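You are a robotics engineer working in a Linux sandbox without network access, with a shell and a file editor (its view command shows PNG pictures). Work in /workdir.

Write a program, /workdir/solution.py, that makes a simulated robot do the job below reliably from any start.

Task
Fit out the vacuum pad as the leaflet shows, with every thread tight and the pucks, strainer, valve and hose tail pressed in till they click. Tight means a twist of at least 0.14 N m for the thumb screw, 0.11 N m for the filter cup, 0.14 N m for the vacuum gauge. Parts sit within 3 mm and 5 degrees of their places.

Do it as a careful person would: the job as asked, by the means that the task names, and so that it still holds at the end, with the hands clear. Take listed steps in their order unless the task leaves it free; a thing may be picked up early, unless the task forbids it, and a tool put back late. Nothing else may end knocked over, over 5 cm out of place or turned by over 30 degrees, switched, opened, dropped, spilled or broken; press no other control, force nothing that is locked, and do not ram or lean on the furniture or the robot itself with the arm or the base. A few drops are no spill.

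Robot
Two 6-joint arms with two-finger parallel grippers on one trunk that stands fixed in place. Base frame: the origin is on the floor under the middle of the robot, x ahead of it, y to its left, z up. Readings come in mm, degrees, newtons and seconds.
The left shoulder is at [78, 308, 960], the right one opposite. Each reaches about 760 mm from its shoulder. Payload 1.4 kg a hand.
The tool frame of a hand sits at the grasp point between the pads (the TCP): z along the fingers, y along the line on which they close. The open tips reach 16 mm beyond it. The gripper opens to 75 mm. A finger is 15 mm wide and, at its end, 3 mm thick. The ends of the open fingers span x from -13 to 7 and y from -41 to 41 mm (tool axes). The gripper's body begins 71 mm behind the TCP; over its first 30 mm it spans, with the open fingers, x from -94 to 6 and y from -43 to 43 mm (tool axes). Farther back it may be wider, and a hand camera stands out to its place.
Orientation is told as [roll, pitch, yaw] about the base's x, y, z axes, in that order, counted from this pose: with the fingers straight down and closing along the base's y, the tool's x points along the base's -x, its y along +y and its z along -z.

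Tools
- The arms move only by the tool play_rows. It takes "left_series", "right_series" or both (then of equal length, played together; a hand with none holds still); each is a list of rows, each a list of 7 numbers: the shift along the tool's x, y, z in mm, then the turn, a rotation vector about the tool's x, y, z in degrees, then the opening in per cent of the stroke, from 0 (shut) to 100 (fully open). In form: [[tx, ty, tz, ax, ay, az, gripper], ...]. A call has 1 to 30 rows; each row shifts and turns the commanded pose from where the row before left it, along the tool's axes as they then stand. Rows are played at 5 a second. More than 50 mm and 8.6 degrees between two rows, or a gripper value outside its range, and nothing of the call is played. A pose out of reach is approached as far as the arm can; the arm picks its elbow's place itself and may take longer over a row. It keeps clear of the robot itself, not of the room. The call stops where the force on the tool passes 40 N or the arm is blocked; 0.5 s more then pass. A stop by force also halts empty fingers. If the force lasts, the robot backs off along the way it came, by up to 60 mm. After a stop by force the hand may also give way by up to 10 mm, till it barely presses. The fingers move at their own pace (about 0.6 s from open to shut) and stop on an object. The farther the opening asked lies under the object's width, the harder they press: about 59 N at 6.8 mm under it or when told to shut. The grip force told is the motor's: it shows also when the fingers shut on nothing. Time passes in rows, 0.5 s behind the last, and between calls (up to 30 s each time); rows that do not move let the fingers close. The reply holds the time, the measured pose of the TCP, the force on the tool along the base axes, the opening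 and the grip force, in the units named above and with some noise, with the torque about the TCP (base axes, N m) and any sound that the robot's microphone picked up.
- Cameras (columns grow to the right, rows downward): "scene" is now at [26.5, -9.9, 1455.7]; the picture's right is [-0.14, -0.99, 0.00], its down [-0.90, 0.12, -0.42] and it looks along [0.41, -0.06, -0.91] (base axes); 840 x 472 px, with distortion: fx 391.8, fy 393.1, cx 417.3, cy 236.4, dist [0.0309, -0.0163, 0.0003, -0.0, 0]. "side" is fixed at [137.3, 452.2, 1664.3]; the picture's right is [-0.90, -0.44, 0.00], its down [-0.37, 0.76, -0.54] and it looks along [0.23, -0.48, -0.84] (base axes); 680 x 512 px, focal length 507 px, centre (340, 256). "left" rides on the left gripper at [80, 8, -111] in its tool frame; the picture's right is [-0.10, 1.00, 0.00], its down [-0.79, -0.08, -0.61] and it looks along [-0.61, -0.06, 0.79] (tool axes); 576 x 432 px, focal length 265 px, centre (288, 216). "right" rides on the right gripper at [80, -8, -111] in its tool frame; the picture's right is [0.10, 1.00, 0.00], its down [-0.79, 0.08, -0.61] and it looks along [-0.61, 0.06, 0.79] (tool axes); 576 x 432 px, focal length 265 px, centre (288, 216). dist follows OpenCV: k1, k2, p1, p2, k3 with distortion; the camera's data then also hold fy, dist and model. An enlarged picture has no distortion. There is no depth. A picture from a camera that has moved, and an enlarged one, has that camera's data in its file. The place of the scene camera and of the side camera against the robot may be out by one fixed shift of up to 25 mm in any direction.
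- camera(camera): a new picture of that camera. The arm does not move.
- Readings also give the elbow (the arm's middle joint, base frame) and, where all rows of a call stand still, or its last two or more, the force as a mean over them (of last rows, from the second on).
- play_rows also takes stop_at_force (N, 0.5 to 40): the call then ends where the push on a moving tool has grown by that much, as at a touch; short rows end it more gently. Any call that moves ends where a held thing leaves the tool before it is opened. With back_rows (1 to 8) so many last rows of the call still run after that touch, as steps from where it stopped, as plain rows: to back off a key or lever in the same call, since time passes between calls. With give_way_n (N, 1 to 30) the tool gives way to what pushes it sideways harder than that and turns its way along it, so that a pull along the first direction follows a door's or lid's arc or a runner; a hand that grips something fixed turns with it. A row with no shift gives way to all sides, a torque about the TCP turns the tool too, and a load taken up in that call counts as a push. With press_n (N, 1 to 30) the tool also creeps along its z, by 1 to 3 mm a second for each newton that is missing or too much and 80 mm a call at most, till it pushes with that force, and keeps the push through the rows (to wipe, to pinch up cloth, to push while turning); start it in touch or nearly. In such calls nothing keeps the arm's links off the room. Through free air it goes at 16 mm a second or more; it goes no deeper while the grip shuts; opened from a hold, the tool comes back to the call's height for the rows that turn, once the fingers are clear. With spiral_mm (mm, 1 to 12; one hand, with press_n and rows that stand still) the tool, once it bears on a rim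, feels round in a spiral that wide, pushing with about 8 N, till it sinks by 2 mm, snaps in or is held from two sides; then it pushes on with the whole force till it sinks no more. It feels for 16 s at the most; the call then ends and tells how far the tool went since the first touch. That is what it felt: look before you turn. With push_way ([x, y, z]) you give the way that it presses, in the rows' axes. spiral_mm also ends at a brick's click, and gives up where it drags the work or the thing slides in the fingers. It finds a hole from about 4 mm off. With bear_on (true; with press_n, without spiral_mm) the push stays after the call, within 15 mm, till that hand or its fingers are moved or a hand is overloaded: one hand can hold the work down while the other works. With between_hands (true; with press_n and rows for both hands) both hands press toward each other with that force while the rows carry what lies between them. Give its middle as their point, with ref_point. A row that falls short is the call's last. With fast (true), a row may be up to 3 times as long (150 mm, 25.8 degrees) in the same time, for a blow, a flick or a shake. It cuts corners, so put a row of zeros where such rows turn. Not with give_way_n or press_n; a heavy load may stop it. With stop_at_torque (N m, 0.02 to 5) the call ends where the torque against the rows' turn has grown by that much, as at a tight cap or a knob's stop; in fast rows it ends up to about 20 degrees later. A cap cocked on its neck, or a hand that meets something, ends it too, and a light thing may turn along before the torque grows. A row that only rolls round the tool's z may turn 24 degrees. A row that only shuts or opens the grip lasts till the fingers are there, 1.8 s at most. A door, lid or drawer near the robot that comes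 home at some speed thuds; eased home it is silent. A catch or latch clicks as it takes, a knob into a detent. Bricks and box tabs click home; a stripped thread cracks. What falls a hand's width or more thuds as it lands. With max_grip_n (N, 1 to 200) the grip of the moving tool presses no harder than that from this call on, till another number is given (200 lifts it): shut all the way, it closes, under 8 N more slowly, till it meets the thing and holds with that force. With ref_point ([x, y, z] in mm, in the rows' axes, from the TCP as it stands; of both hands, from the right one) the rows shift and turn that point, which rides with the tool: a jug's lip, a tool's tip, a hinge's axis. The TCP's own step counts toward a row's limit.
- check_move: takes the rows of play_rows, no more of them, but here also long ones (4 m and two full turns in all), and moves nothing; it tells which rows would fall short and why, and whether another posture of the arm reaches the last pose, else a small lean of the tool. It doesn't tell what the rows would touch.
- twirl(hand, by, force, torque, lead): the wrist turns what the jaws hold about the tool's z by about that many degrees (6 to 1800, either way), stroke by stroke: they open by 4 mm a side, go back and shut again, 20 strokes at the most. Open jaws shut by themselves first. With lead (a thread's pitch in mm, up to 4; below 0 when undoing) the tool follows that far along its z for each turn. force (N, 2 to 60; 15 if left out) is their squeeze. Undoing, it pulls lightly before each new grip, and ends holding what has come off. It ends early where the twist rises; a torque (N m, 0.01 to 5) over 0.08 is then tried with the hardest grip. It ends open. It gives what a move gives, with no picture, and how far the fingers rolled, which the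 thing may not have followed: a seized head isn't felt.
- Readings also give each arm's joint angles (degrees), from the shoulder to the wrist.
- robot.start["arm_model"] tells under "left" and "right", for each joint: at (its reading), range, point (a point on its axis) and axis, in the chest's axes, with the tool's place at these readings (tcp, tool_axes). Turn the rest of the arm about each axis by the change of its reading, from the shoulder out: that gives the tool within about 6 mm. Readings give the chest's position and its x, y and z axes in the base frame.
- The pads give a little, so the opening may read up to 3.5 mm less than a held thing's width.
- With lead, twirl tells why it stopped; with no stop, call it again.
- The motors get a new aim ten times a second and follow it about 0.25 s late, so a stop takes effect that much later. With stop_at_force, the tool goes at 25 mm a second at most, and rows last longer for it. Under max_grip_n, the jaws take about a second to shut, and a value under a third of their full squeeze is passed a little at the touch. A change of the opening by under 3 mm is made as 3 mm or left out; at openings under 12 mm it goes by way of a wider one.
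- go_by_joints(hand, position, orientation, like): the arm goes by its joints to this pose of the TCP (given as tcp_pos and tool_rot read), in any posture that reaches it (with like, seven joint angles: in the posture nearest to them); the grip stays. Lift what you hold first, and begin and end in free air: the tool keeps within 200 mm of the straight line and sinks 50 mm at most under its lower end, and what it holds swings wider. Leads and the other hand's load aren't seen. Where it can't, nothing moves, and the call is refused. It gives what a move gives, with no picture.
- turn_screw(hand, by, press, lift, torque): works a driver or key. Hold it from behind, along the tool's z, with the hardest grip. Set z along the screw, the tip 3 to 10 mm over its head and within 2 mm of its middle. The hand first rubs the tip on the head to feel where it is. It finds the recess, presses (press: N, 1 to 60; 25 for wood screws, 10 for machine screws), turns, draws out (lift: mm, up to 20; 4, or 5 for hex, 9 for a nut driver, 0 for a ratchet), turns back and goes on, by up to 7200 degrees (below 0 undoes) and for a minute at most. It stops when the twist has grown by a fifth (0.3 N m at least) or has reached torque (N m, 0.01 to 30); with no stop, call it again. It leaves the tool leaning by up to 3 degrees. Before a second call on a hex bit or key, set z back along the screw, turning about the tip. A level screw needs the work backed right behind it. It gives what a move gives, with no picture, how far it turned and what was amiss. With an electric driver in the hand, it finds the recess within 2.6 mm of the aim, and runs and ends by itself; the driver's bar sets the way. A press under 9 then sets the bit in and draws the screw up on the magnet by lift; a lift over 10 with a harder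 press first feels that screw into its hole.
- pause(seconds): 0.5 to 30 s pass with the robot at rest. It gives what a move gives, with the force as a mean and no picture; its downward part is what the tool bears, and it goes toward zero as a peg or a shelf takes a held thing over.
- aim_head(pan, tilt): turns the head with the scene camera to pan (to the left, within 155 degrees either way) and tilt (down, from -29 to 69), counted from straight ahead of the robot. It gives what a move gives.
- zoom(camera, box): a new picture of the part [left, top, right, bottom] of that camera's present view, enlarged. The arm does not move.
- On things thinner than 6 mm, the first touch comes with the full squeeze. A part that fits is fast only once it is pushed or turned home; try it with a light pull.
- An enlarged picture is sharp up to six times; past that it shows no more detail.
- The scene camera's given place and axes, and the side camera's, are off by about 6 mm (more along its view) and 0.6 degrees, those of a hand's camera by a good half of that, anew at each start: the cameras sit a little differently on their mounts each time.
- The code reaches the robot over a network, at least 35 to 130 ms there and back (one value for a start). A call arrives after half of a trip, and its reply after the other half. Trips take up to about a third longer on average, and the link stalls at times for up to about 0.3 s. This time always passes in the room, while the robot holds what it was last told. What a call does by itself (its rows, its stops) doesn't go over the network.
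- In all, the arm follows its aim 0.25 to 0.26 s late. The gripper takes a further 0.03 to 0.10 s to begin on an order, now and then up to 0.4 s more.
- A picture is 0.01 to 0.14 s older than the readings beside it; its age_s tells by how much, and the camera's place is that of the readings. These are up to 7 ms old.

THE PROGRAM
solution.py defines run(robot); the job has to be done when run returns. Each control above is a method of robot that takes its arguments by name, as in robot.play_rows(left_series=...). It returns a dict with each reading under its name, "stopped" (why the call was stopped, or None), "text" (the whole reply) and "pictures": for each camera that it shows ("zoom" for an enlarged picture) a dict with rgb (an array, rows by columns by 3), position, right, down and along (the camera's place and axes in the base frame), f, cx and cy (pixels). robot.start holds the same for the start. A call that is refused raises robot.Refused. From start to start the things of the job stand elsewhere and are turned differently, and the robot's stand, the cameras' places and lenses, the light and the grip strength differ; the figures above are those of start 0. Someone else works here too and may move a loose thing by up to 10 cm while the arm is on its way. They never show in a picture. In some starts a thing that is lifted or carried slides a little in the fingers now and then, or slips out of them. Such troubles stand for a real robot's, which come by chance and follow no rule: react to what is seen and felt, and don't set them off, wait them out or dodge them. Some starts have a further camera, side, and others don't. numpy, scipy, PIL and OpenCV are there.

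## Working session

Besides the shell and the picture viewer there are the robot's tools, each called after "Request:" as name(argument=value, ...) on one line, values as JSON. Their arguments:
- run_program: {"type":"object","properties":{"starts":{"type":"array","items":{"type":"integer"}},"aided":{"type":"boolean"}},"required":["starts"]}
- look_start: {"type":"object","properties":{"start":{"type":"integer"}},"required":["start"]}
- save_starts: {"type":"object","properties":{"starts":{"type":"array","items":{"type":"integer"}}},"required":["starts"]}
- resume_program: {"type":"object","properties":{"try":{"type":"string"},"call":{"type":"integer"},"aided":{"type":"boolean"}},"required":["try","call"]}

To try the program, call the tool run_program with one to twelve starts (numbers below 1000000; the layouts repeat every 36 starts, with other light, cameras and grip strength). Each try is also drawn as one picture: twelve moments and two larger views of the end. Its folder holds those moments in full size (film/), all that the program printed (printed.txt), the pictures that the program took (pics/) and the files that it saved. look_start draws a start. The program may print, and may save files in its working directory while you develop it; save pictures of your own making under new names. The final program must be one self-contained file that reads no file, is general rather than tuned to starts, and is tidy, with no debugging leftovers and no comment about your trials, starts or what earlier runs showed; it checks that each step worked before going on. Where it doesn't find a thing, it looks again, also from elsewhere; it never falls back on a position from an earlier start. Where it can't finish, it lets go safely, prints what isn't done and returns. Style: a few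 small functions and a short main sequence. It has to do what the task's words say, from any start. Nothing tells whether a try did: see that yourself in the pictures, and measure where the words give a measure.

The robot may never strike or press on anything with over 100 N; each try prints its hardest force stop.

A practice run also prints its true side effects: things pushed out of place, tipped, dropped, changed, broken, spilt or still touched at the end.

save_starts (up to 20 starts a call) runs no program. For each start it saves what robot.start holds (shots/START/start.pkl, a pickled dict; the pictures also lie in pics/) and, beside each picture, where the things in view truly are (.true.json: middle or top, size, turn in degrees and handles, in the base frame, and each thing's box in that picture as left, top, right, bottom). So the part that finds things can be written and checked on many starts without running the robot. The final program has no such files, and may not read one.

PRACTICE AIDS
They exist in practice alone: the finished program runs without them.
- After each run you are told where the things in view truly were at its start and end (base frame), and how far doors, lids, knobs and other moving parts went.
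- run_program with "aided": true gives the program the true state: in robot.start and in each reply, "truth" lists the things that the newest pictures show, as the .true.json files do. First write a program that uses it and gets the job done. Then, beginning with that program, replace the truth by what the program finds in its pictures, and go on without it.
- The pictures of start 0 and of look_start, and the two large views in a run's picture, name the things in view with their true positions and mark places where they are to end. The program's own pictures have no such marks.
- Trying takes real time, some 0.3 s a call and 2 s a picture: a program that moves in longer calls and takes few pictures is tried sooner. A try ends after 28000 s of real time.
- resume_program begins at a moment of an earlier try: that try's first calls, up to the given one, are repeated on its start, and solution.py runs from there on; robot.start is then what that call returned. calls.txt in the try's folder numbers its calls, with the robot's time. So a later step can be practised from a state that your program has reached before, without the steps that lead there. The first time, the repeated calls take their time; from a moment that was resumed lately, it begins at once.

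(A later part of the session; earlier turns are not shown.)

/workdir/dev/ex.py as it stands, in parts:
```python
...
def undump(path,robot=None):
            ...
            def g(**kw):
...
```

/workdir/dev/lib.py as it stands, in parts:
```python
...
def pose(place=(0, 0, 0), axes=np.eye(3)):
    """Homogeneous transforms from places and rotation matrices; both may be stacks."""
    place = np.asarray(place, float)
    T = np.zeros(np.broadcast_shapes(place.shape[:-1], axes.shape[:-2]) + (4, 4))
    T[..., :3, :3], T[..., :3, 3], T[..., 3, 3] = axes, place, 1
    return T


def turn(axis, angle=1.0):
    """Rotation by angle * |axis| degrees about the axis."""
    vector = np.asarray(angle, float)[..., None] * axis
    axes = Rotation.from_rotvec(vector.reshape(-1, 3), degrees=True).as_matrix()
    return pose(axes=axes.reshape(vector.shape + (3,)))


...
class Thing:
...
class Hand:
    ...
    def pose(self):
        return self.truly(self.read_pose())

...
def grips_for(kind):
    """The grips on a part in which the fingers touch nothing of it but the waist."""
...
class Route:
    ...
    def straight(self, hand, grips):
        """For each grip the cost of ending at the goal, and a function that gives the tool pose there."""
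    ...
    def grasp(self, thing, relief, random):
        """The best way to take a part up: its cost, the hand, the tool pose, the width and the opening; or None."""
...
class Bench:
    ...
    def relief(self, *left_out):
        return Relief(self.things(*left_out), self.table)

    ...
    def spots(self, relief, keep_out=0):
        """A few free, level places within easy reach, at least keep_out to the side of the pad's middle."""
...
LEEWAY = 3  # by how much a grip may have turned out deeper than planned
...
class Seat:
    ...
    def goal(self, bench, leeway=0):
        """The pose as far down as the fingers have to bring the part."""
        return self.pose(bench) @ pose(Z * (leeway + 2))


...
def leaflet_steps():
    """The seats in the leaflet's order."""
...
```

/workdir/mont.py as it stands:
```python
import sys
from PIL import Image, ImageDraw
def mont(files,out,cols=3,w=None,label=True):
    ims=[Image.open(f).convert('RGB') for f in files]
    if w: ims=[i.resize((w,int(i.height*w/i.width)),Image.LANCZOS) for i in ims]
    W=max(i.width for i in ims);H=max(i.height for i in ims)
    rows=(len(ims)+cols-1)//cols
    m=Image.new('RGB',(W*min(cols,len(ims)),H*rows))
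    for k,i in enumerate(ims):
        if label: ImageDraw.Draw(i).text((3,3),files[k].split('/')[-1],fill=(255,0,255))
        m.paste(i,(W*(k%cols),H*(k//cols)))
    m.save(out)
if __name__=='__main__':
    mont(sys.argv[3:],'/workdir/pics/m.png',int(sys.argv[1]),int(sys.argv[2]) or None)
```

Request:
run_program(starts=[30,31,32,33])

```text
start 30: the program ran to its end; ended at 2134 s after 1628 calls; force stops 0; side effects: none; picture: runs/061_start30/film.png
truly, at the start (base frame, mm): vacuum pad middle [547.0, -86.0, 758.0], turned -89.0 degrees; long seal strip middle [560.0, 280.0, 764.0], turned -90.0 degrees; long seal strip middle [529.0, 252.0, 764.0], turned -87.0 degrees; short seal strip middle [560.0, 192.0, 764.0], turned -90.0 degrees; short seal strip middle [424.0, 94.0, 764.0], turned 89.0 degrees; wooden fence middle [560.0, 100.0, 770.0], turned 0.0 degrees; manifold block middle [557.0, -381.0, 778.0], turned -85.0 degrees; filter cartridge middle [518.0, -290.0, 770.0], turned -90.0 degrees; thumb screw middle [420.0, -400.0, 767.0], turned -90.0 degrees; thumb screw middle [411.0, -516.0, 748.0], turned 168.0 degrees; bronze strainer middle [420.0, -345.0, 758.0], turned -90.0 degrees; support puck middle [492.0, 348.0, 748.0], turned 137.0 degrees; support puck middle [423.0, 355.0, 748.0], turned -147.0 degrees; support puck middle [382.0, 157.0, 747.0], turned -69.0 degrees; support puck middle [563.0, 318.0, 748.0], turned -143.0 degrees; filter cup middle [572.0, -290.0, 778.0], turned -90.0 degrees
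truly, at the end (base frame, mm): vacuum pad middle [406.0, -85.0, 758.0], turned -88.0 degrees; long seal strip middle [392.0, -97.0, 779.0], turned -88.0 degrees; long seal strip middle [389.0, 23.0, 779.0], turned -88.0 degrees; short seal strip middle [316.0, -38.0, 779.0], turned -178.0 degrees; short seal strip middle [466.0, -35.0, 779.0], turned 2.0 degrees; wooden fence middle [505.0, -34.0, 772.0], turned -88.0 degrees; manifold block middle [393.0, -147.0, 780.0], turned -89.0 degrees; filter cartridge middle [365.0, -146.0, 802.0], turned 106.0 degrees; thumb screw middle [435.0, -181.0, 775.0], turned 117.0 degrees; thumb screw middle [355.0, -183.0, 775.0], turned -140.0 degrees; bronze strainer middle [391.0, -37.0, 777.0], turned -59.0 degrees; support puck middle [429.0, -63.0, 777.0], turned -85.0 degrees; support puck middle [428.0, -9.0, 777.0], turned -175.0 degrees; support puck middle [353.0, -65.0, 777.0], turned -10.0 degrees; support puck middle [352.0, -11.0, 777.0], turned 101.0 degrees; filter cup middle [365.0, -147.0, 804.0], turned 119.0 degrees

start 31: the program ran to its end; ended at 2067 s after 1638 calls; force stops 0; side effects: none; picture: runs/061_start31/film.png
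truly, at the start (base frame, mm): vacuum pad middle [478.0, -88.0, 758.0], turned -90.0 degrees; long seal strip middle [510.0, 280.0, 764.0], turned -90.0 degrees; long seal strip middle [510.0, 236.0, 764.0], turned -90.0 degrees; short seal strip middle [510.0, 192.0, 764.0], turned -90.0 degrees; short seal strip middle [510.0, 148.0, 764.0], turned -90.0 degrees; wooden fence middle [510.0, 100.0, 770.0], turned 0.0 degrees; manifold block middle [536.0, -381.0, 778.0], turned -99.0 degrees; filter cartridge middle [423.0, -354.0, 770.0], turned -167.0 degrees; thumb screw middle [482.0, -500.0, 748.0], turned -38.0 degrees; thumb screw middle [339.0, -493.0, 748.0], turned -75.0 degrees; bronze strainer middle [376.0, -236.0, 748.0], turned -6.0 degrees; support puck middle [450.0, 356.0, 748.0], turned 152.0 degrees; support puck middle [387.0, 337.0, 748.0], turned -113.0 degrees; support puck middle [370.0, 165.0, 757.0], turned -90.0 degrees; support puck middle [370.0, 115.0, 757.0], turned -90.0 degrees; filter cup middle [521.0, -288.0, 778.0], turned -90.0 degrees
truly, at the end (base frame, mm): vacuum pad middle [355.0, -84.0, 758.0], turned -90.0 degrees; long seal strip middle [341.0, -97.0, 779.0], turned -90.0 degrees; long seal strip middle [341.0, 24.0, 779.0], turned -90.0 degrees; short seal strip middle [416.0, -35.0, 779.0], turned -180.0 degrees; short seal strip middle [266.0, -35.0, 779.0], turned -180.0 degrees; wooden fence middle [454.0, -35.0, 772.0], turned -90.0 degrees; manifold block middle [341.0, -146.0, 780.0], turned -90.0 degrees; filter cartridge middle [313.0, -145.0, 802.0], turned 165.0 degrees; thumb screw middle [302.0, -181.0, 775.0], turned -170.0 degrees; thumb screw middle [382.0, -181.0, 775.0], turned 71.0 degrees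; bronze strainer middle [341.0, -36.0, 777.0], turned -161.0 degrees; support puck middle [379.0, -63.0, 777.0], turned -88.0 degrees; support puck middle [378.0, -9.0, 777.0], turned -172.0 degrees; support puck middle [303.0, -63.0, 777.0], turned -105.0 degrees; support puck middle [302.0, -9.0, 777.0], turned -119.0 degrees; filter cup middle [313.0, -145.0, 804.0], turned 15.0 degrees
Trying again, as the hose tail had to be shoved
Trying again, as the screw had to be shoved

start 32: the program ran to its end; ended at 2739 s after 1989 calls; force stops 1, the hardest at 73 N; side effects: none; picture: runs/061_start32/film.png
truly, at the start (base frame, mm): vacuum pad middle [530.0, -40.0, 758.0], turned -90.0 degrees; long seal strip middle [560.0, 330.0, 764.0], turned -90.0 degrees; long seal strip middle [544.0, 378.0, 746.0], turned 164.0 degrees; short seal strip middle [560.0, 242.0, 764.0], turned -90.0 degrees; short seal strip middle [560.0, 198.0, 764.0], turned -90.0 degrees; wooden fence middle [560.0, 150.0, 770.0], turned 0.0 degrees; manifold block middle [530.0, -410.0, 778.0], turned 2.0 degrees; filter cartridge middle [528.0, -192.0, 749.0], turned 0.0 degrees; thumb screw middle [606.0, -450.0, 748.0], turned -135.0 degrees; thumb screw middle [409.0, -493.0, 748.0], turned -72.0 degrees; bronze strainer middle [420.0, -295.0, 758.0], turned -90.0 degrees; support puck middle [425.0, 403.0, 748.0], turned 80.0 degrees; support puck middle [420.0, 265.0, 757.0], turned -90.0 degrees; support puck middle [420.0, 215.0, 757.0], turned -90.0 degrees; support puck middle [361.0, 158.0, 748.0], turned 144.0 degrees; filter cup middle [572.0, -240.0, 778.0], turned -90.0 degrees
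truly, at the end (base frame, mm): vacuum pad middle [408.0, -40.0, 758.0], turned -90.0 degrees; long seal strip middle [394.0, 68.0, 779.0], turned -90.0 degrees; long seal strip middle [395.0, 426.0, 746.0], turned -120.0 degrees; short seal strip middle [560.0, 242.0, 764.0], turned -90.0 degrees; short seal strip middle [560.0, 198.0, 764.0], turned -90.0 degrees; wooden fence middle [560.0, 150.0, 770.0], turned 0.0 degrees; manifold block middle [393.0, -102.0, 780.0], turned -91.0 degrees; filter cartridge middle [428.0, -358.0, 767.0], turned -124.0 degrees; thumb screw middle [354.0, -137.0, 775.0], turned -171.0 degrees; thumb screw middle [434.0, -137.0, 775.0], turned -122.0 degrees; bronze strainer middle [394.0, 8.0, 777.0], turned -60.0 degrees; support puck middle [432.0, 35.0, 777.0], turned -29.0 degrees; support puck middle [356.0, 35.0, 777.0], turned 93.0 degrees; support puck middle [432.0, -19.0, 777.0], turned -135.0 degrees; support puck middle [356.0, -19.0, 777.0], turned -146.0 degrees; filter cup middle [572.0, -240.0, 778.0], turned -90.0 degrees
Trying again, as the fingers missed the manifold
Trying again, as the fingers missed the puck
Trying again, as the puck had to be shoved
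Trying again, as no fitting grip on the long strip
Trying again, as stopped in row 6 (left hand): the arm was blocked; the commanded pose is now the measured one
Trying again, as no fitting grip on the long strip
Trying again, as stopped in row 8 (left hand): the force on the tool passed its limit at 73 N (the readings are from after the stop); the commanded pose is now the measured one
Trying again, as no fitting grip on the long strip
Trying again, as no fitting grip on the long strip
Trying again, as no fitting grip on the long strip
Trying again, as no fitting grip on the long strip
Trying again, as stopped in row 13 (left hand): the arm was blocked; the commanded pose is now the measured one
Trying again, as no fitting grip on the long strip
Not done, because no fitting grip on the long strip: long strip, short strip, short strip, fence, cartridge, cup, gauge, hose tail, valve

start 33: the program ran to its end; ended at 2113 s after 1661 calls; force stops 0; side effects: none; picture: runs/061_start33/film.png
truly, at the start (base frame, mm): vacuum pad middle [480.0, 10.0, 758.0], turned -90.0 degrees; long seal strip middle [510.0, 380.0, 764.0], turned -90.0 degrees; long seal strip middle [510.0, 336.0, 764.0], turned -90.0 degrees; short seal strip middle [411.0, 236.0, 764.0], turned -169.0 degrees; short seal strip middle [327.0, 199.0, 746.0], turned -173.0 degrees; wooden fence middle [510.0, 200.0, 770.0], turned 0.0 degrees; manifold block middle [498.0, -402.0, 776.0], turned -34.0 degrees; filter cartridge middle [350.0, -205.0, 770.0], turned -159.0 degrees; thumb screw middle [370.0, -300.0, 767.0], turned -90.0 degrees; thumb screw middle [319.0, -454.0, 748.0], turned 116.0 degrees; bronze strainer middle [370.0, -245.0, 758.0], turned -90.0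 degrees; support puck middle [447.0, 415.0, 748.0], turned -59.0 degrees; support puck middle [402.0, 434.0, 748.0], turned 60.0 degrees; support puck middle [370.0, 265.0, 757.0], turned -90.0 degrees; support puck middle [370.0, 215.0, 757.0], turned -90.0 degrees; filter cup middle [522.0, -190.0, 778.0], turned -90.0 degrees
truly, at the end (base frame, mm): vacuum pad middle [384.0, 7.0, 758.0], turned -89.0 degrees; long seal strip middle [369.0, 115.0, 779.0], turned -89.0 degrees; long seal strip middle [371.0, -6.0, 779.0], turned -89.0 degrees; short seal strip middle [444.0, 56.0, 779.0], turned -179.0 degrees; short seal strip middle [295.0, 53.0, 779.0], turned -179.0 degrees; wooden fence middle [483.0, 57.0, 772.0], turned -89.0 degrees; manifold block middle [371.0, -55.0, 780.0], turned -89.0 degrees; filter cartridge middle [342.0, -54.0, 802.0], turned -113.0 degrees; thumb screw middle [412.0, -90.0, 775.0], turned -68.0 degrees; thumb screw middle [332.0, -91.0, 775.0], turned -114.0 degrees; bronze strainer middle [369.0, 54.0, 777.0], turned 106.0 degrees; support puck middle [332.0, 27.0, 777.0], turned -118.0 degrees; support puck middle [407.0, 82.0, 777.0], turned -148.0 degrees; support puck middle [408.0, 28.0, 777.0], turned 90.0 degrees; support puck middle [331.0, 81.0, 777.0], turned 91.0 degrees; filter cup middle [343.0, -55.0, 804.0], turned -61.0 degrees
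Trying again, as the hose tail had to be shoved
Trying again, as the hose tail had to be shoved
```

```bash
cd /workdir; ls runs | tail -5; ls runs/061_start32 runs/061_start32/film; ls runs/061_start32/pics | wc -l; tail -5 runs/061_start32/calls.txt | cut -c1-200
```

```text
060_start29
061_start30
061_start31
061_start32
061_start33
runs/061_start32:
calls.txt
film
film.png
pics
printed.txt
solution.py

runs/061_start32/film:
00_0s.png
01_63s.png
02_153s.png
03_251s.png
04_394s.png
05_741s.png
06_915s.png
07_1251s.png
08_1539s.png
09_1891s.png
10_2594s.png
11_2739s.png
642
1985 2738.2 s zoom
1986 2738.3 s zoom
1987 2738.6 s zoom
1988 2738.7 s zoom
1989 2738.9 s zoom
```

View /workdir/runs/061_start32/film.png

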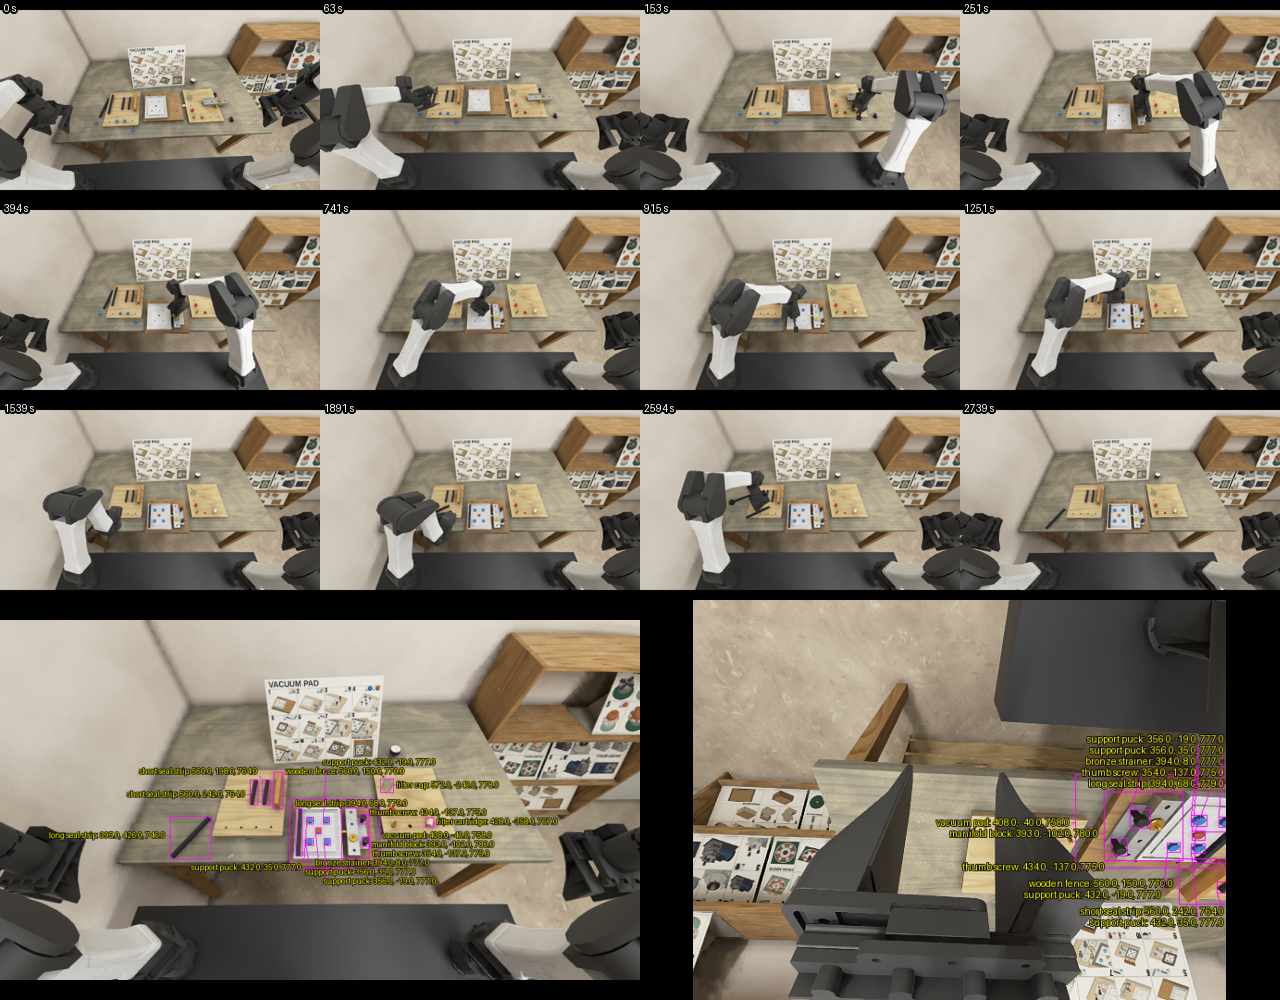

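```bash
cd /workdir; cat src/f_plan*
```

```text
# ---------------------------------------------------------------- choosing grasps

HOVER = 45  # how far above a grasp the hand arrives and leaves
RESTAGE = 10  # the cost of setting a part down to take it anew, on the scale of the costs below
ROOM_COSTS = np.array([np.inf, 9, 5, 2.5, 1, 0])
SPINS, HALF_TURNS = turn(Z, np.arange(0, 360, 15)), turn(np.vstack([np.zeros(3), Z, X, Y]), 180)
ROUND = {  # heights and widths at which the fingers may close on the round parts, the best first
    "puck": [(4, 20), (-6, 6)], "strainer": [(4, 19), (-5, 11)], "screw": [(26, 22), (8, 13)], "gauge": [(21, 42)],
    "hose tail": [(7, 15), (25, 8.4)], "valve": [(23, 20), (8, 16)], "cartridge": [(17, 18)], "cup": [(28, 36)],
}
Grasp = collections.namedtuple("Grasp", "cost effort hand tool width opening")
Push = collections.namedtuple("Push", "cost hand tool shift")
Grips = collections.namedtuple("Grips", "T width cost")  # tool poses in a part's frame


def symmetries(kind):
    if kind == "cartridge":
        return np.vstack([SPINS, SPINS @ about(12 * Z, turn(X, 180))])
    return SPINS if kind in ROUND else HALF_TURNS[:{"manifold": 1, "fence": 2}.get(kind, 4)]


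def waists(kind):
    """Where the fingers may close on a part: a frame whose y is their way, the width, a cost, the pitches about y."""
    shape, around, above = SHAPES[kind], np.arange(-180, 180, 10), np.arange(-50, 51, 10)
    if kind in ROUND:
        return ([(pose(height * Z), width, rank, around) for rank, (height, width) in enumerate(ROUND[kind])]
                + [(T, np.ptp(shape.corners[:, 2]), 5, [90]) for T in pose(shape.middle) @ turn(X, [90, -90])])
    if kind == "manifold":
        return [(pose([x, 0, 18]) @ T, 36, abs(x) / 15, above) for x in (-32, -20, 18, 30) for T in HALF_TURNS[:2]]
    if kind == "fence":
        return [(pose([x, 0, 27]), 16, abs(x) / 20, above) for x in range(-50, 51, 25)]
    places = shape.radius * np.array([-0.6, -0.3, 0, 0.3, 0.6])
    return [(pose(x * X) @ turn(X, roll) @ pose(3.5 * Z), width, abs(x) / 15, above)
            for x in places for roll, width in ((0, 12), (90, 13))]


@functools.cache
def grips_for(kind):
    """The grips on a part in which the fingers touch nothing of it but the waist."""
    found, profile = [], np.array(FINGER[::-1]).T
    for (frame, width, cost, pitches), (depth, risk), aside in itertools.product(
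            waists(kind), ((2, 3), (4, 1), (7, 0.2), (11, 0)), (-3, 0, 3)):
        for T in frame @ turn(Y, pitches) @ pose(axes=DOWN) @ pose([aside, 0, depth - 16]):
            x, y, z = carry(inv(T), SHAPES[kind].skin).T
            if not ((z < 18) & (x < 8) & (x > np.interp(z, *profile[:2]) - 2) & (abs(y) > width / 2 + 0.5)).any():
                found.append((T, width, cost + risk + abs(aside) / 3))
    return Grips(*map(np.array, zip(*found)))


def hover(tools, height=HOVER):
    """Tool poses drawn back upward in the plane of the fingers."""
    across = tools[..., :3, 1]
    return pose(height * unit(Z - across * across[..., 2:])) @ tools


def tool_costs(hand, tools, widths, relief):
    """How awkward each tool pose is with the fingers at these widths; infinite where it can't be taken."""
    margin = np.minimum(hand.reach(tools)[1], hand.reach(hover(tools))[1] + 2)
    points, fine = hand_skin(*widths), np.flatnonzero(margin > 1)
    fine = fine[relief.room(tools[fine], points[ConvexHull(points).vertices[::2]]) > 0]
    costs = np.full(len(tools), np.inf)
    costs[fine] = ROOM_COSTS[relief.room(tools[fine], points)] + 14 / (margin[fine] + 1)
    for setback in hand.setbacks:
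        costs[fine] += 4 * np.exp(-(norm(tools[fine, :3, 3] - setback[:3, 3], axis=1) / 60) ** 2
                                  - (norm(tools[fine, :3, :3] - setback[:3, :3], axis=(1, 2)) / 0.6) ** 2)
    return costs + (angle_between(tools[:, :3, 2], -Z) / 25) ** 2


def ways(hand, kind, grips, places, relief, slack, slant=0.36):
    """For each place of a part and each grip, the cost and the tool pose of the best way to have it there.

    The fingers open by slack, and their way may be out of level by slant."""
    held = symmetries(kind)[:, None] @ grips.T
    rise = np.tensordot(places[:, 2, :3], held[..., :3, 1:3], (1, 2))
    place, spin, grip = np.nonzero((abs(rise[..., 0]) < slant) & (rise[..., 1] < -0.3) & np.isfinite(grips.cost))
    costs = np.full(rise.shape[:3], np.inf)
    for width in np.unique(grips.width[grip]):
        index = tuple(column[grips.width[grip] == width] for column in (place, spin, grip))
        tools = places[index[0]] @ held[index[1:]]
        costs[index] = tool_costs(hand, tools, (width, width + slack), relief) + 8 * abs(tools[:, 2, 1])
    return costs.min(1), lambda place, grip: places[place] @ held[costs[place, :, grip].argmin(), grip]


def squared(thing):
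    """A part's pose as level fingers will have it; they roll a strip onto its nearest face."""
    roll = np.degrees(np.arctan2(*thing.T[2, 1:3]))
    return thing.T @ turn(X, (45 - (roll + 45) % 90) * ("strip" in thing.kind))


def levelled(thing):
    """The same, and a round part is spun about its axis until its y is level."""
    if thing.kind not in ROUND:
        return squared(thing)
    x, y, z = thing.T[:3, 2]
    return pose(thing.T[:3, 3]) @ turn(Z, np.degrees(np.arctan2(y, x))) @ turn(Y, np.degrees(np.arccos(min(z, 1))))


def lay_downs(kind):
    """Ways to set a part down: its attitude as the fingers open, the one it comes to rest in, and how far that is."""
    if "strip" in kind:
        return [(turn(X, roll), turn(X, rest), abs(roll - rest)) for roll, rest in ((0, 0), (30, 0), (-30, 0), (90, 90))]
    if kind not in ROUND:
        return [(np.eye(4), np.eye(4), 0)]
    rests = PARTS[kind].rests + [0] * (kind in ("cartridge", "cup"))
    return [(turn(Y, tilt), turn(Y, rest), abs(tilt - rest)) for rest in rests for tilt in {0, rest, rest + 12}]


TIP_SIDES = np.array([side for z, half, back in ((14, 3.3, -8), (7, 4.3, -14), (-6, 6.1, -26)) for side in (
    ([0, 0.99, 0.14], [0, half, z]), ([0, -0.99, 0.14], [0, -half, z]), (X, [6, 0, z]), ([-0.73, 0, 0.68], [back, 0, z]))])


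def behind(thing, heading, random, count=2500):
    """Tool poses with a side of the shut fingers just behind a part, to push it along the heading, and how ill each does."""
    attitudes = turn(random.normal(0, 38, (count, 3)) * [1, 1, 0]) @ turn(Z, random.uniform(0, 360, count)) @ pose(axes=DOWN)
    normals, spots = np.moveaxis(TIP_SIDES[random.integers(len(TIP_SIDES), size=count)], 1, 0)
    x, y, z = carry(attitudes, normals[:, None])[:, 0].T
    askew = random.uniform(-20, 20, count)
    attitudes = turn(Z, np.degrees(np.arctan2(heading[1], heading[0]) - np.arctan2(y, x)) + askew) @ attitudes
    points = carry(thing.T, thing.shape.skin) - thing.middle()
    points = points[abs(points @ np.cross(Z, heading)) < 6]
    ahead = carry(attitudes, normals[:, None])[:, 0] @ points.T
    weights = np.exp(ahead.min(1, keepdims=True) - ahead)
    touch = thing.middle() + weights @ points / weights.sum(1, keepdims=True)
    fine = (z < 0.2) & (z > -0.93) & (attitudes[:, 2, 2] < -0.25)
    return (pose(touch - 7 * heading) @ attitudes @ pose(-spots))[fine], (4 * z ** 2 + (askew / 15) ** 2 + (spots[:, 2] > 10))[fine]


class Route:
    """The ways of a part to its goal, straight or by way of a free spot where it is taken anew."""

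    def __init__(self, hands, kind, goal, relief, spots):
        self.hands, self.kind, self.goal, self.relief, self.spots = hands, kind, goal, relief, spots

    def straight(self, hand, grips):
        """For each grip the cost of ending at the goal, and a function that gives the tool pose there."""
        if self.goal is None:
            return np.full(len(grips.T), np.inf), None
        costs, tool = ways(hand, self.kind, grips, self.goal[None], self.relief, 7, 0.1)
        slant = angle_between(grips.T[:, :3, 2], -Z)
        grazing = angle_between(grips.T[:, :3, :3] @ hand.mount[:3, 3], Z) * (self.kind not in ("cartridge", "long strip", "short strip"))
        costs = costs[0] + (np.minimum(slant, 180 - slant) / 22) ** 2 + (np.maximum(grazing - 60, 0) / 12) ** 2
        return costs, lambda grip: tool(0, grip)

    def stops(self):
        """Poses in which the part may be set down, those it then rests in, and the cost of going on from there."""
        shape, grips, downs, rests, costs = SHAPES[self.kind], grips_for(self.kind), [], [], []
        moves = (pose(self.spots)[:, None] @ turn(Z, np.arange(0, 360, 30))).reshape(-1, 4, 4)
        for *attitude, fall in lay_downs(self.kind):
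            down, rest = (moves @ pose(-carry(T, shape.middle) * [1, 1, 0] - carry(T, shape.corners)[:, 2].min() * Z) @ T
                          for T in attitude)
            ground = self.relief.under(carry(rest, shape.skin)) - moves[:, None, 2, 3:]
            flat = (ground[..., -1].max(1) < 2) & ((ground[..., 0] > -2).mean(1) > 0.8)
            clearance = 1 + fall / 7 * ("strip" in self.kind)
            downs.append(pose(clearance * Z) @ down[flat]), rests.append(rest[flat]), costs.append(np.full(flat.sum(), fall / 6))
        downs, rests, costs = map(np.concatenate, (downs, rests, costs))
        unique, index = np.unique(rests.round(3), axis=0, return_inverse=True)
        onward = 3 * RESTAGE + angle_between(unique[:, :3, 2], Z) / 8 + norm(abs(unique[:, :2, 3]) - [370, 300], axis=1) / 40
        for hand in self.hands:
            ending = grips.cost + self.straight(hand, grips)[0]
            best = np.argsort(ending)[:90]
            wanted = Grips(grips.T[best], grips.width[best], ending[best])
            onward = np.minimum(onward, (ways(hand, self.kind, wanted, unique, self.relief, 12)[0] + wanted.cost).min(1))
        return downs, rests, RESTAGE + costs + onward[index.ravel()]

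    def by_stop(self, hand, grips):
        """For each grip the cost of the way by a stop, and a function that gives the tool pose and the rest there."""
        downs, rests, onward = self.stops
        costs, tool = ways(hand, self.kind, grips, downs, self.relief, 7, 0.9 if "strip" in self.kind else 0.36)
        costs = costs + onward[:, None]
        return costs.min(0, initial=np.inf), lambda grip: (tool(costs[:, grip].argmin(), grip), rests[costs[:, grip].argmin()])

    def grasp(self, thing, relief, random):
        """The best way to take a part up: its cost, the hand, the tool pose, the width and the opening; or None."""
        grips, place, starts = grips_for(self.kind), levelled(thing)[None], []
        for hand, slack in itertools.product(self.hands, (16, 7)):
            costs, tool = ways(hand, self.kind, grips, place, relief, slack)
            starts.append((hand, slack, costs[0] + grips.cost + 20 / slack + random.uniform(0, 0.6, len(grips.T)), tool))
        onward = {hand: self.straight(hand, grips)[0] for hand in self.hands}
        least = {hand: np.min([costs for other, _, costs, _ in starts if other is hand], 0) for hand in self.hands}
        direct = min((least[hand] + onward[hand]).min() for hand in self.hands)
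        for hand in self.hands:
            if least[hand].min() + RESTAGE + 8 < direct:
                best = np.argsort(least[hand] + 100 * np.maximum(least[hand] - least[hand].min() - 14, 0))[:120]
                wanted = Grips(grips.T[best], grips.width[best], least[hand][best])
                onward[hand][best] = np.minimum(onward[hand][best], self.by_stop(hand, wanted)[0])
        hand, slack, costs, tool = min(starts, key=lambda start: (start[2] + onward[start[0]]).min())
        grip = (costs + onward[hand]).argmin()
        cost, width = costs[grip] + onward[hand][grip], grips.width[grip]
        return Grasp(cost, costs[grip], hand, tool(0, grip), width, width + slack) if np.isfinite(cost) else None

    def prospects(self, thing, shifts):
        """Roughly what it would cost to take a part, were it moved by each of the shifts."""
        grips = grips_for(self.kind)
        some = Grips(*(column[::len(grips.T) // 130 + 1] for column in grips))
        places = pose(shifts) @ levelled(thing)
        costs = [40 + abs(norm((thing.middle() + shifts - arm_base(hand.side))[:, :2], axis=1) - 370) / 4 for hand in self.hands]
        for hand in self.hands:
            onward = some.cost + np.minimum(self.straight(hand, some)[0], RESTAGE)
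            costs.append((ways(hand, self.kind, some, places, self.relief, 16)[0] + onward).min(1))
        return np.min(costs, 0)

    def push(self, thing, relief, bounds, random):
        """The best way to shove a part over level ground, within bounds, to where it is easier to take; or None."""
        points, middle = carry(thing.T, thing.shape.skin), thing.middle()
        shifts = SPINS[:, None, :3, 0] * np.arange(5, 221, 5)[:, None]
        free = self.relief.depth(points + shifts[:, :, None]).max(-1) < max(self.relief.depth(points).max(), 0) + 1.5
        free &= abs(self.relief.under(middle + shifts)[..., 0] - self.relief.under(middle)[0]) < 7
        free &= ((middle + shifts >= np.minimum(bounds[0], middle)) & (middle + shifts <= np.maximum(bounds[1], middle))).all(-1)
        shifts, free = shifts[:, 3::4], free.cumprod(1)[:, 3::4] > 0
        hopes, best = np.full(free.shape, np.inf), Push(np.inf, None, None, None)
        hopes[free] = self.prospects(thing, shifts[free]) + norm(shifts[free], axis=1) / 30
        for k in np.argsort(hopes.min(1)):
            if hopes[k].min() + 1 > best.cost:
                break
            tools, flaws = behind(thing, unit(shifts[k, 0]), random)
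            for hand in self.hands:
                costs = tool_costs(hand, tools, [0], relief)
                for shift, hope in zip(shifts[k, free[k]], hopes[k]):
                    fine = np.isfinite(costs)
                    costs[fine] = np.maximum(costs[fine], tool_costs(hand, pose(shift) @ tools[fine], [0], self.relief))
                    pick = (costs + flaws).argmin()
                    if hope + (costs + flaws)[pick] / 2 < best.cost:
                        best = Push(hope + (costs + flaws)[pick] / 2, hand, tools[pick], shift)
        return best if best.hand else None
```

```bash
cd /workdir; ls dev/ck | head -20; cd runs/061_start32; ls pics | grep -v json | sed -n '120,330p' | tr '\n' ' '; echo; grep -n "scene" calls.txt | head -3; sed -n '1,3p;900,905p' calls.txt; cat pics/$(ls pics | grep json | sed -n 200p) | head -c 900
```

```text
b0.pkl
b1.pkl
b10.pkl
b11.pkl
b12.pkl
b13.pkl
b14.pkl
b15.pkl
b16.pkl
b17.pkl
b18.pkl
b19.pkl
b2.pkl
b20.pkl
b21.pkl
b22.pkl
b23.pkl
b3.pkl
b4.pkl
b5.pkl
1469_zoom.png 146_zoom.png 1476_zoom.png 1489_zoom.png 1492_zoom.png 1505_zoom.png 150_zoom.png 1520_zoom.png 1524_zoom.png 1537_zoom.png 154_zoom.png 1550_zoom.png 1553_zoom.png 1560_zoom.png 1573_zoom.png 1576_zoom.png 1583_zoom.png 1600_zoom.png 1601_zoom.png 1602_zoom.png 1603_zoom.png 1604_zoom.png 1605_zoom.png 1606_zoom.png 1610_zoom.png 1613_zoom.png 1620_zoom.png 1633_zoom.png 1636_zoom.png 1643_zoom.png 1656_zoom.png 1659_zoom.png 1666_zoom.png 1679_zoom.png 1682_zoom.png 1690_zoom.png 1705_zoom.png 1708_zoom.png 1717_zoom.png 1734_zoom.png 1735_zoom.png 1736_zoom.png 1737_zoom.png 1738_zoom.png 1739_zoom.png 1740_zoom.png 1743_zoom.png 1746_zoom.png 174_zoom.png 1753_zoom.png 175_zoom.png 1766_zoom.png 176_zoom.png 1770_zoom.png 177_zoom.png 1781_zoom.png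 178_zoom.png 1794_zoom.png 1797_zoom.png 179_zoom.png 1806_zoom.png 180_zoom.png 1819_zoom.png 1822_zoom.png 1829_zoom.png 183_zoom.png 1842_zoom.png 1845_zoom.png 1853_zoom.png 1874_zoom.png 1875_zoom.png 1876_zoom.png 1877_zoom.png 1878_zoom.png 1879_zoom.png 187_zoom.png 1880_zoom.png 1883_zoom.png 1886_zoom.png 1895_zoom.png 1911_zoom.png 1912_zoom.png 1913_zoom.png 1914_zoom.png 1915_zoom.png 1916_zoom.png 1917_zoom.png 1920_zoom.png 1923_zoom.png 1932_zoom.png 1945_zoom.png 1949_zoom.png 1956_zoom.png 1969_zoom.png 196_zoom.png 1972_zoom.png 1983_zoom.png 1998_zoom.png 2001_zoom.png 2010_zoom.png 201_zoom.png 2023_zoom.png 2026_zoom.png 2033_zoom.png 2055_zoom.png 2056_zoom.png 2057_zoom.png 2058_zoom.png 2059_zoom.png 2060_zoom.png 2061_zoom.png 214_zoom.png 217_zoom.png 221_zoom.png 232_zoom.png 237_zoom.png 239_zoom.png 257_zoom.png 261_zoom.png 372_zoom.png 375_zoom.png 378_zoom.png 390_zoom.png 406_zoom.png 409_zoom.png 418_zoom.png 422_zoom.png 424_zoom.png 439_zoom.png 444_zoom.png 553_zoom.png 558_zoom.png 561_zoom.png 568_zoom.png 572_zoom.png 574_zoom.png 580_zoom.png 588_zoom.png 590_zoom.png 595_zoom.png 605_zoom.png 608_zoom.png 627_zoom.png 630_zoom.png 640_zoom.png 644_zoom.png 646_zoom.png 656_zoom.png 659_zoom.png 675_zoom.png 678_zoom.png 685_zoom.png 689_zoom.png 691_zoom.png 700_zoom.png 703_zoom.png 721_zoom.png 724_zoom.png 740_zoom.png 741_zoom.png 742_zoom.png 743_zoom.png 744_zoom.png 745_zoom.png 746_zoom.png 750_zoom.png 767_zoom.png 768_zoom.png 769_zoom.png 770_zoom.png 771_zoom.png 772_zoom.png 773_zoom.png 776_zoom.png 779_zoom.png 793_zoom.png 810_zoom.png 813_zoom.png 820_zoom.png 838_zoom.png 841_zoom.png 848_zoom.png 852_zoom.png 854_zoom.png 863_zoom.png 866_zoom.png 882_zoom.png 885_zoom.png 892_zoom.png 896_zoom.png 898_zoom.png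 907_zoom.png 910_zoom.png 928_zoom.png 931_zoom.png 938_zoom.png 942_zoom.png 945_zoom.png 963_zoom.png 967_zoom.png 996_zoom.png 999_zoom.png 
1 1.1 s go_by_joints
2 2.1 s go_by_joints
3 3.3 s aim_head
900 1239.3 s play_rows
901 1240.7 s play_rows
902 1242.4 s play_rows
903 1243.2 s play_rows
904 1244.4 s play_rows
905 1245.5 s play_rows
{"position": [42.4, -0.0, 1468.9], "right": [-0.0004, -1.0, 0.0], "down": [-0.8284, 0.0004, -0.5602], "along": [0.5602, -0.0002, -0.8284], "f": 305.0, "cx": 416.5, "cy": 238.0, "age_s": 0.025}
```

```bash
cd /workdir; sed -n 140,259p src/b_shapes.py; cat dev/q4.py | head -40
```

```text
    "cup": Shape([drum("clear", 18, 0, 36.8, 0.5), drum("clear", 18, 36.8, 40, 0.5)]),
    "gauge": Shape([drum("black", 21, 11, 30, 1.8), drum("brass", 7, 0, 11, sides=6), drum("brass", 4, -11, 0, 0.6)],
                   [hole("black", 0, 0, 30, 19.2), ("paper", hole("paper", 0, 0, 30, 19.2)[1][::-1])]),
    "hose tail": Shape([drum("brass", 7.5, 0, 14, 0.8), drum("brass", 4.2, 14, 32.5, 0.8), drum("brass", 4, -11, 0, 0.6)]),
    "valve": Shape([drum("red", 10, 18, 28, 1.2), drum("brass", 8, 0, 18, 0.6), drum("brass", 4, -11, 0, 0.6)]),
}

# how many there are, what gives them away, the size of such a patch, the quality of a sure match, tilts at which they lie
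Part = collections.namedtuple("Part", "count clues patch sure rests")
PARTS = {
    "manifold": Part(1, ["brass"], 14, 0.62, []),
    "fence": Part(1, ["beech"], 30, 0.72, []),
    "puck": Part(4, ["blue"], 10, 0.7, [51, 90]),
    "valve": Part(1, ["red"], 8, 0.55, [80, 90]),
    "long strip": Part(2, ["black"], 10, 0.8, []),
    "short strip": Part(2, ["black"], 10, 0.76, []),
    "gauge": Part(1, ["whiter", "black"], 30, 0.52, [54, 90]),
    "screw": Part(2, ["black"], 14, 0.62, [78, 90]),
    "strainer": Part(1, ["bronze"], 10, 0.72, [64, 90]),
    "hose tail": Part(1, ["brass"], 8, 0.62, [75, 90, 105]),
    "cartridge": Part(1, ["whiter"], 12, 0.6, [90]),
    "cup": Part(1, ["greener"], 30, 0.5, [90]),
}
WEIGHTS = {"manifold": 4.6}  # newtons

FINGER = [(16, -6, 3), (-12, -32, 7), (-42, -60, 17), (-58, -103, 22), (-71, -103, 22)]  # z, back edge, thickness


def finger_pieces(way, swell):
    rings = [box("dark", (back - swell, 6 + swell), (-way * swell / 2, way * (thick + swell)), (z,))[1] for z, back, thick in FINGER]
    return [("dark", np.vstack(pair)) for pair in zip(rings, rings[1:])]


FINGERS = {way: Shape(finger_pieces(way, 1.2), spacing=20) for way in (1, -1)}
PALM = [box("dark", (-102, 8), (-45, 45), (-121, -65)), box("dark", (-81, -7), (-38, 38), (-206, -109)),
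        box("dark", (0, 105), (-27, 27), (-148, -100))]
FINGER_SKIN = np.vstack([skin(corners + [0, 0, extra], spacing)
                         for (_, corners), spacing, extra in zip(finger_pieces(1, 0), (6, 14, 18, 24), (0.7, 2, 5, 5))])
PALM_SKIN = np.vstack([skin(corners, spacing) for (_, corners), spacing in zip(PALM, (20, 36, 20))])


def hand_skin(*widths):
    """Points on a hand with its fingers at these widths, in the tool's frame."""
    return np.vstack([PALM_SKIN] + [(FINGER_SKIN + width / 2 * Y) * [1, way, 1] for width in widths for way in (1, -1)])


class Relief:
    """The height of the things over every square millimetre, also grown sideways by some margins."""

    CORNER, SIZE, MARGINS = np.array([0, -800]), np.array([1000, 1600]), (0, 1, 2, 4, 7)

    def __init__(self, things, table):
        self.table, height = table, np.full(self.SIZE, table, np.float32)
        height[:165] = 905  # the robot's stand
        self.holes = np.vstack([carry(thing.T, thing.shape.holes) for thing in things])
        for thing in things:
            for (_, corners), planes in zip(thing.shape.pieces, thing.shape.planes):
                corners = carry(thing.T, corners)[:, :2] - self.CORNER
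                (x0, y0), (x1, y1) = np.clip([corners.min(0), corners.max(0) + 1], 0, self.SIZE).astype(int)
                planes = planes @ inv(thing.T)
                cells = np.mgrid[x0:x1, y0:y1].transpose(1, 2, 0) + self.CORNER
                rising = planes[:, 2] > -1e-3
                levels = -(cells @ planes[:, :2].T + planes[:, 3]) / np.where(rising, planes[:, 2].clip(1e-3), planes[:, 2])
                top, bottom = levels[..., rising].min(-1), levels[..., ~rising].max(-1)
                if thing.kind == "pad":
                    x, y, z = np.moveaxis(carry(inv(thing.T), np.dstack([cells, top])), -1, 0)
                    top -= 5 * (z > -1) * (abs(np.maximum(abs(x) - 75, abs(y) - 60)) < 6.6)  # the groove
                height[x0:x1, y0:y1] = np.maximum(height[x0:x1, y0:y1], np.where(top > bottom, top, 0))
        discs = [cv2.getStructuringElement(cv2.MORPH_ELLIPSE, (2 * r + 1,) * 2) for r in self.MARGINS]
        self.heights = np.stack([cv2.dilate(height, disc) for disc in discs], -1)
        self.floor = cv2.erode(height, discs[2])

    def cells(self, points):
        return tuple(np.moveaxis(np.clip(np.rint(points[..., :2]).astype(int) - self.CORNER, 0, self.SIZE - 1), -1, 0))

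    def under(self, points):
        return self.heights[self.cells(points)]

    def depth(self, points):
        """How deep points lie in the things, not counting those that just graze a side."""
        return self.floor[self.cells(points)] - points[..., 2]

    def rest(self, thing):
        """The pose in which a thing comes to rest when it is let down from about its present one."""
        T, points = thing.T, thing.shape.points[::2]
        if T[2, 2] > 0.9 and points[:, 2].min() < -8:
            near_hole = norm(carry(T, points)[:, None, :2] - self.holes[:, :2], axis=2).min(1) < 9
            points = points[(points[:, 2] > -0.1) | ~near_hole]
        for reach in 4, 2, 0.7, 0.3:
            tilts = np.mgrid[-3:4, -3:4, :1].reshape(3, -1).T * reach
            poses = about(carry(T, thing.shape.middle), turn(tilts)) @ T
            lifts = self.depth(carry(poses, points)).max(1)
            best = (lifts + 0.04 * norm(tilts, axis=1)).argmin()
            T = pose(lifts[best] * Z) @ poses[best]
        return T

    def sink(self, poses, points, eye):
        """The poses, each moved along the eye's line of sight to the lowest place that is free for its points."""
        placed = carry(poses, points)
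        rays = placed.mean(1) - eye
        heights = self.table + np.array([0, 6, 12, 18, 20, 28, 37, 50])[:, None] - placed[..., 2].min(1)
        shifts = rays * (heights / rays[:, 2])[..., None]
        buried = (self.depth(placed + shifts[:, :, None]) > 1.5).mean(-1)
        return pose(shifts[np.maximum(buried, 0.06).argmin(0), np.arange(len(poses))]) @ poses

    def bears(self, poses, points):
        """Whether, in each pose, the points rest on something on all sides of their middle."""
        placed = carry(poses, points)
        touching = placed[..., 2] < self.under(placed)[..., 3] + 4
        spans = (placed - placed.mean(1, keepdims=True)) @ turn(Z, np.arange(0, 360, 30))[:, :3, 0].T
        return ((spans > -8) & touching[..., None]).any(1).all(1)

    def room(self, poses, points):
        """For each pose, how many of the margins a hand's points keep; 0 is a collision.

        Behind the fingers the points lie far apart, so there they need the widest margin."""
        kept = []
        for chunk in np.array_split(poses, len(poses) // 300 + 1):
            placed = carry(chunk, points)
            clear = placed[..., 2:] > self.under(placed)
from ex import *
import glob
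S=leaflet_steps()
for f in sorted(glob.glob('/workdir/runs/039*/sh/*measure.pkl')):
    v,(t,),o,_=load_shot(f)
    if not('strip' in t.kind or t.kind=='fence'): continue
    pad=[x for x in o if x.kind=='pad'][0]; seat=min((s for s in S if s.kind==t.kind),key=lambda s:norm((pad.T@s.T)[:3,3]-t.T[:3,3])); place=pad.T@seat.T
    o2=o+[Thing('plate',pad.T@pose(2*Z))]*('strip' in t.kind)
    poses=(place@pose(np.outer(np.arange(0,13,2),Z)))
    r=locate(v,t.kind,poses,1,o2,(1,1,3,2,2,1),5)
    print(f[19:-12],t.kind[:5],'sl%d'%angle_between(v.eye-t.middle(),Z),'old',gap(place,t.T)[:3],'new %.2f'%r.quality,gap(place,r.T))
```

```bash
cd /workdir; cat > dev/r3.py <<'EOF'
from ex import *
import sys
def make(ck,pad,yaw,upto,loose):
    b=undump('/workdir/dev/ck/b%d.pkl'%ck)
    for h in b.hands: h.setbacks=[]
    dz=b.table-740
    b.pad.T=pose([*pad,758+dz])@turn(Z,yaw+90)@pose([-14,48,19])
    b.loose=[]; b.fitted=[]; S=leaflet_steps()
    for s in S[:upto]:
        s.thing=Thing(s.kind,s.pose(b)); b.fitted.append(s.thing)
    for k,p,y in loose: b.loose.append(Thing(k,pose(np.array(p)+dz*Z)@turn(Z,y)))
    return b,S
if __name__=='__main__':
  for ck in (0,4,8,12):
    b,S=make(ck,(408,-40),-90,9,[('long strip',(395,426,746),-30),('short strip',(560,242,764),0),('short strip',(560,198,764),0)])
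    b.boards[0].T=pose([530,245,b.table]); b.boards[1].T=pose([530,-325,b.table]); b.centre=np.array([530,-40,b.table]); b.leaflet.T=pose([715,-40,b.table])
    seat=S[9]; th=b.loose[0]; t0=time.time()
    route=b.route('long strip',seat.goal(b),th); g=grips_for('long strip')
    for h in b.hands:
        c=route.straight(h,g)[0]; c2=b.route('long strip',seat.goal(b,LEEWAY),th).straight(h,g)[0]
        print(h.name,np.sort(c+g.cost)[:5],np.isfinite(c).sum(),np.sort(c2)[:5],np.isfinite(c2).sum())
    print(route.spots[:,:2].astype(int).tolist())
    d,r,c=route.stops; i=np.argsort(c)[:6]; print(c[i],r[i,:2,3].tolist())
    gr=route.grasp(th,b.relief(th),b.random); print(gr.cost,gr.effort,gr.hand.name,time.time()-t0)
EOF
cd dev; OMP_NUM_THREADS=1 python3 r3.py; cd ..; python3 mont.py 4 400 $(for n in 1469 1476 1489 1492 1505 1520 1524 1537 1550 1553 1560 1573; do echo runs/061_start32/pics/${n}_zoom.png; done)
```

```text
left [2.  2.8 3.  3.  3.3] 122 [0.6 0.6 0.6 0.6 0.6] 228
right [1.6 1.7 2.5 2.6 2.7] 151 [0.4 0.4 0.4 0.4 0.4] 272
[[390, -500], [390, 420], [430, -400], [430, -280], [430, -260], [430, 180], [430, 280], [430, 420]]
[11.9 11.9 11.9 11.9 11.9 11.9] [[390.0, -500.0], [390.0, -500.0], [430.0, -280.0], [430.0, -280.0], [390.0, -500.0], [390.0, -500.0]]
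3.9502709999864 2.936808077574246 left 1.2059290409088135
left [1.8 1.9 2.8 2.8 2.9] 178 [0.5 0.5 0.5 0.5 0.5] 320
right [1.4 1.7 2.  2.4 2.4] 178 [0.3 0.3 0.3 0.3 0.4] 317
[[390, -500], [390, 420], [430, -400], [430, -280], [430, -260], [430, 180], [430, 280], [430, 420]]
[11.7 11.7 11.7 11.7 11.7 11.7] [[390.0, -500.0], [390.0, -500.0], [430.0, -260.0], [430.0, -260.0], [430.0, -280.0], [430.0, -280.0]]
3.5997749000083354 2.6875810903184494 left 1.195115089416504
left [2.  2.8 3.  3.  3. ] 123 [0.6 0.6 0.6 0.6 0.6] 229
right [1.5 1.7 2.5 2.6 2.7] 151 [0.4 0.4 0.4 0.4 0.4] 272
[[390, -500], [390, 420], [430, -400], [430, -280], [430, -260], [430, 180], [430, 280], [430, 420]]
[11.9 11.9 11.9 11.9 11.9 11.9] [[390.0, -500.0], [390.0, -500.0], [430.0, -280.0], [430.0, -280.0], [390.0, -500.0], [390.0, -500.0]]
3.930635599641604 2.935334895523935 left 1.1034092903137207
left [3.  3.1 3.8 3.8 4.1] 96 [0.9 0.9 0.9 1.  1. ] 187
right [1.5 1.7 2.5 2.5 2.6] 153 [0.4 0.4 0.4 0.4 0.4] 276
[[390, -500], [390, 420], [430, -400], [430, -280], [430, -260], [430, 180], [430, 280], [430, 420]]
[11.9 11.9 11.9 11.9 11.9 11.9] [[390.0, -500.0], [390.0, -500.0], [430.0, -260.0], [430.0, -260.0], [430.0, -280.0], [430.0, -280.0]]
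4.918141570761344 2.925371583379692 left 1.1016731262207031
```

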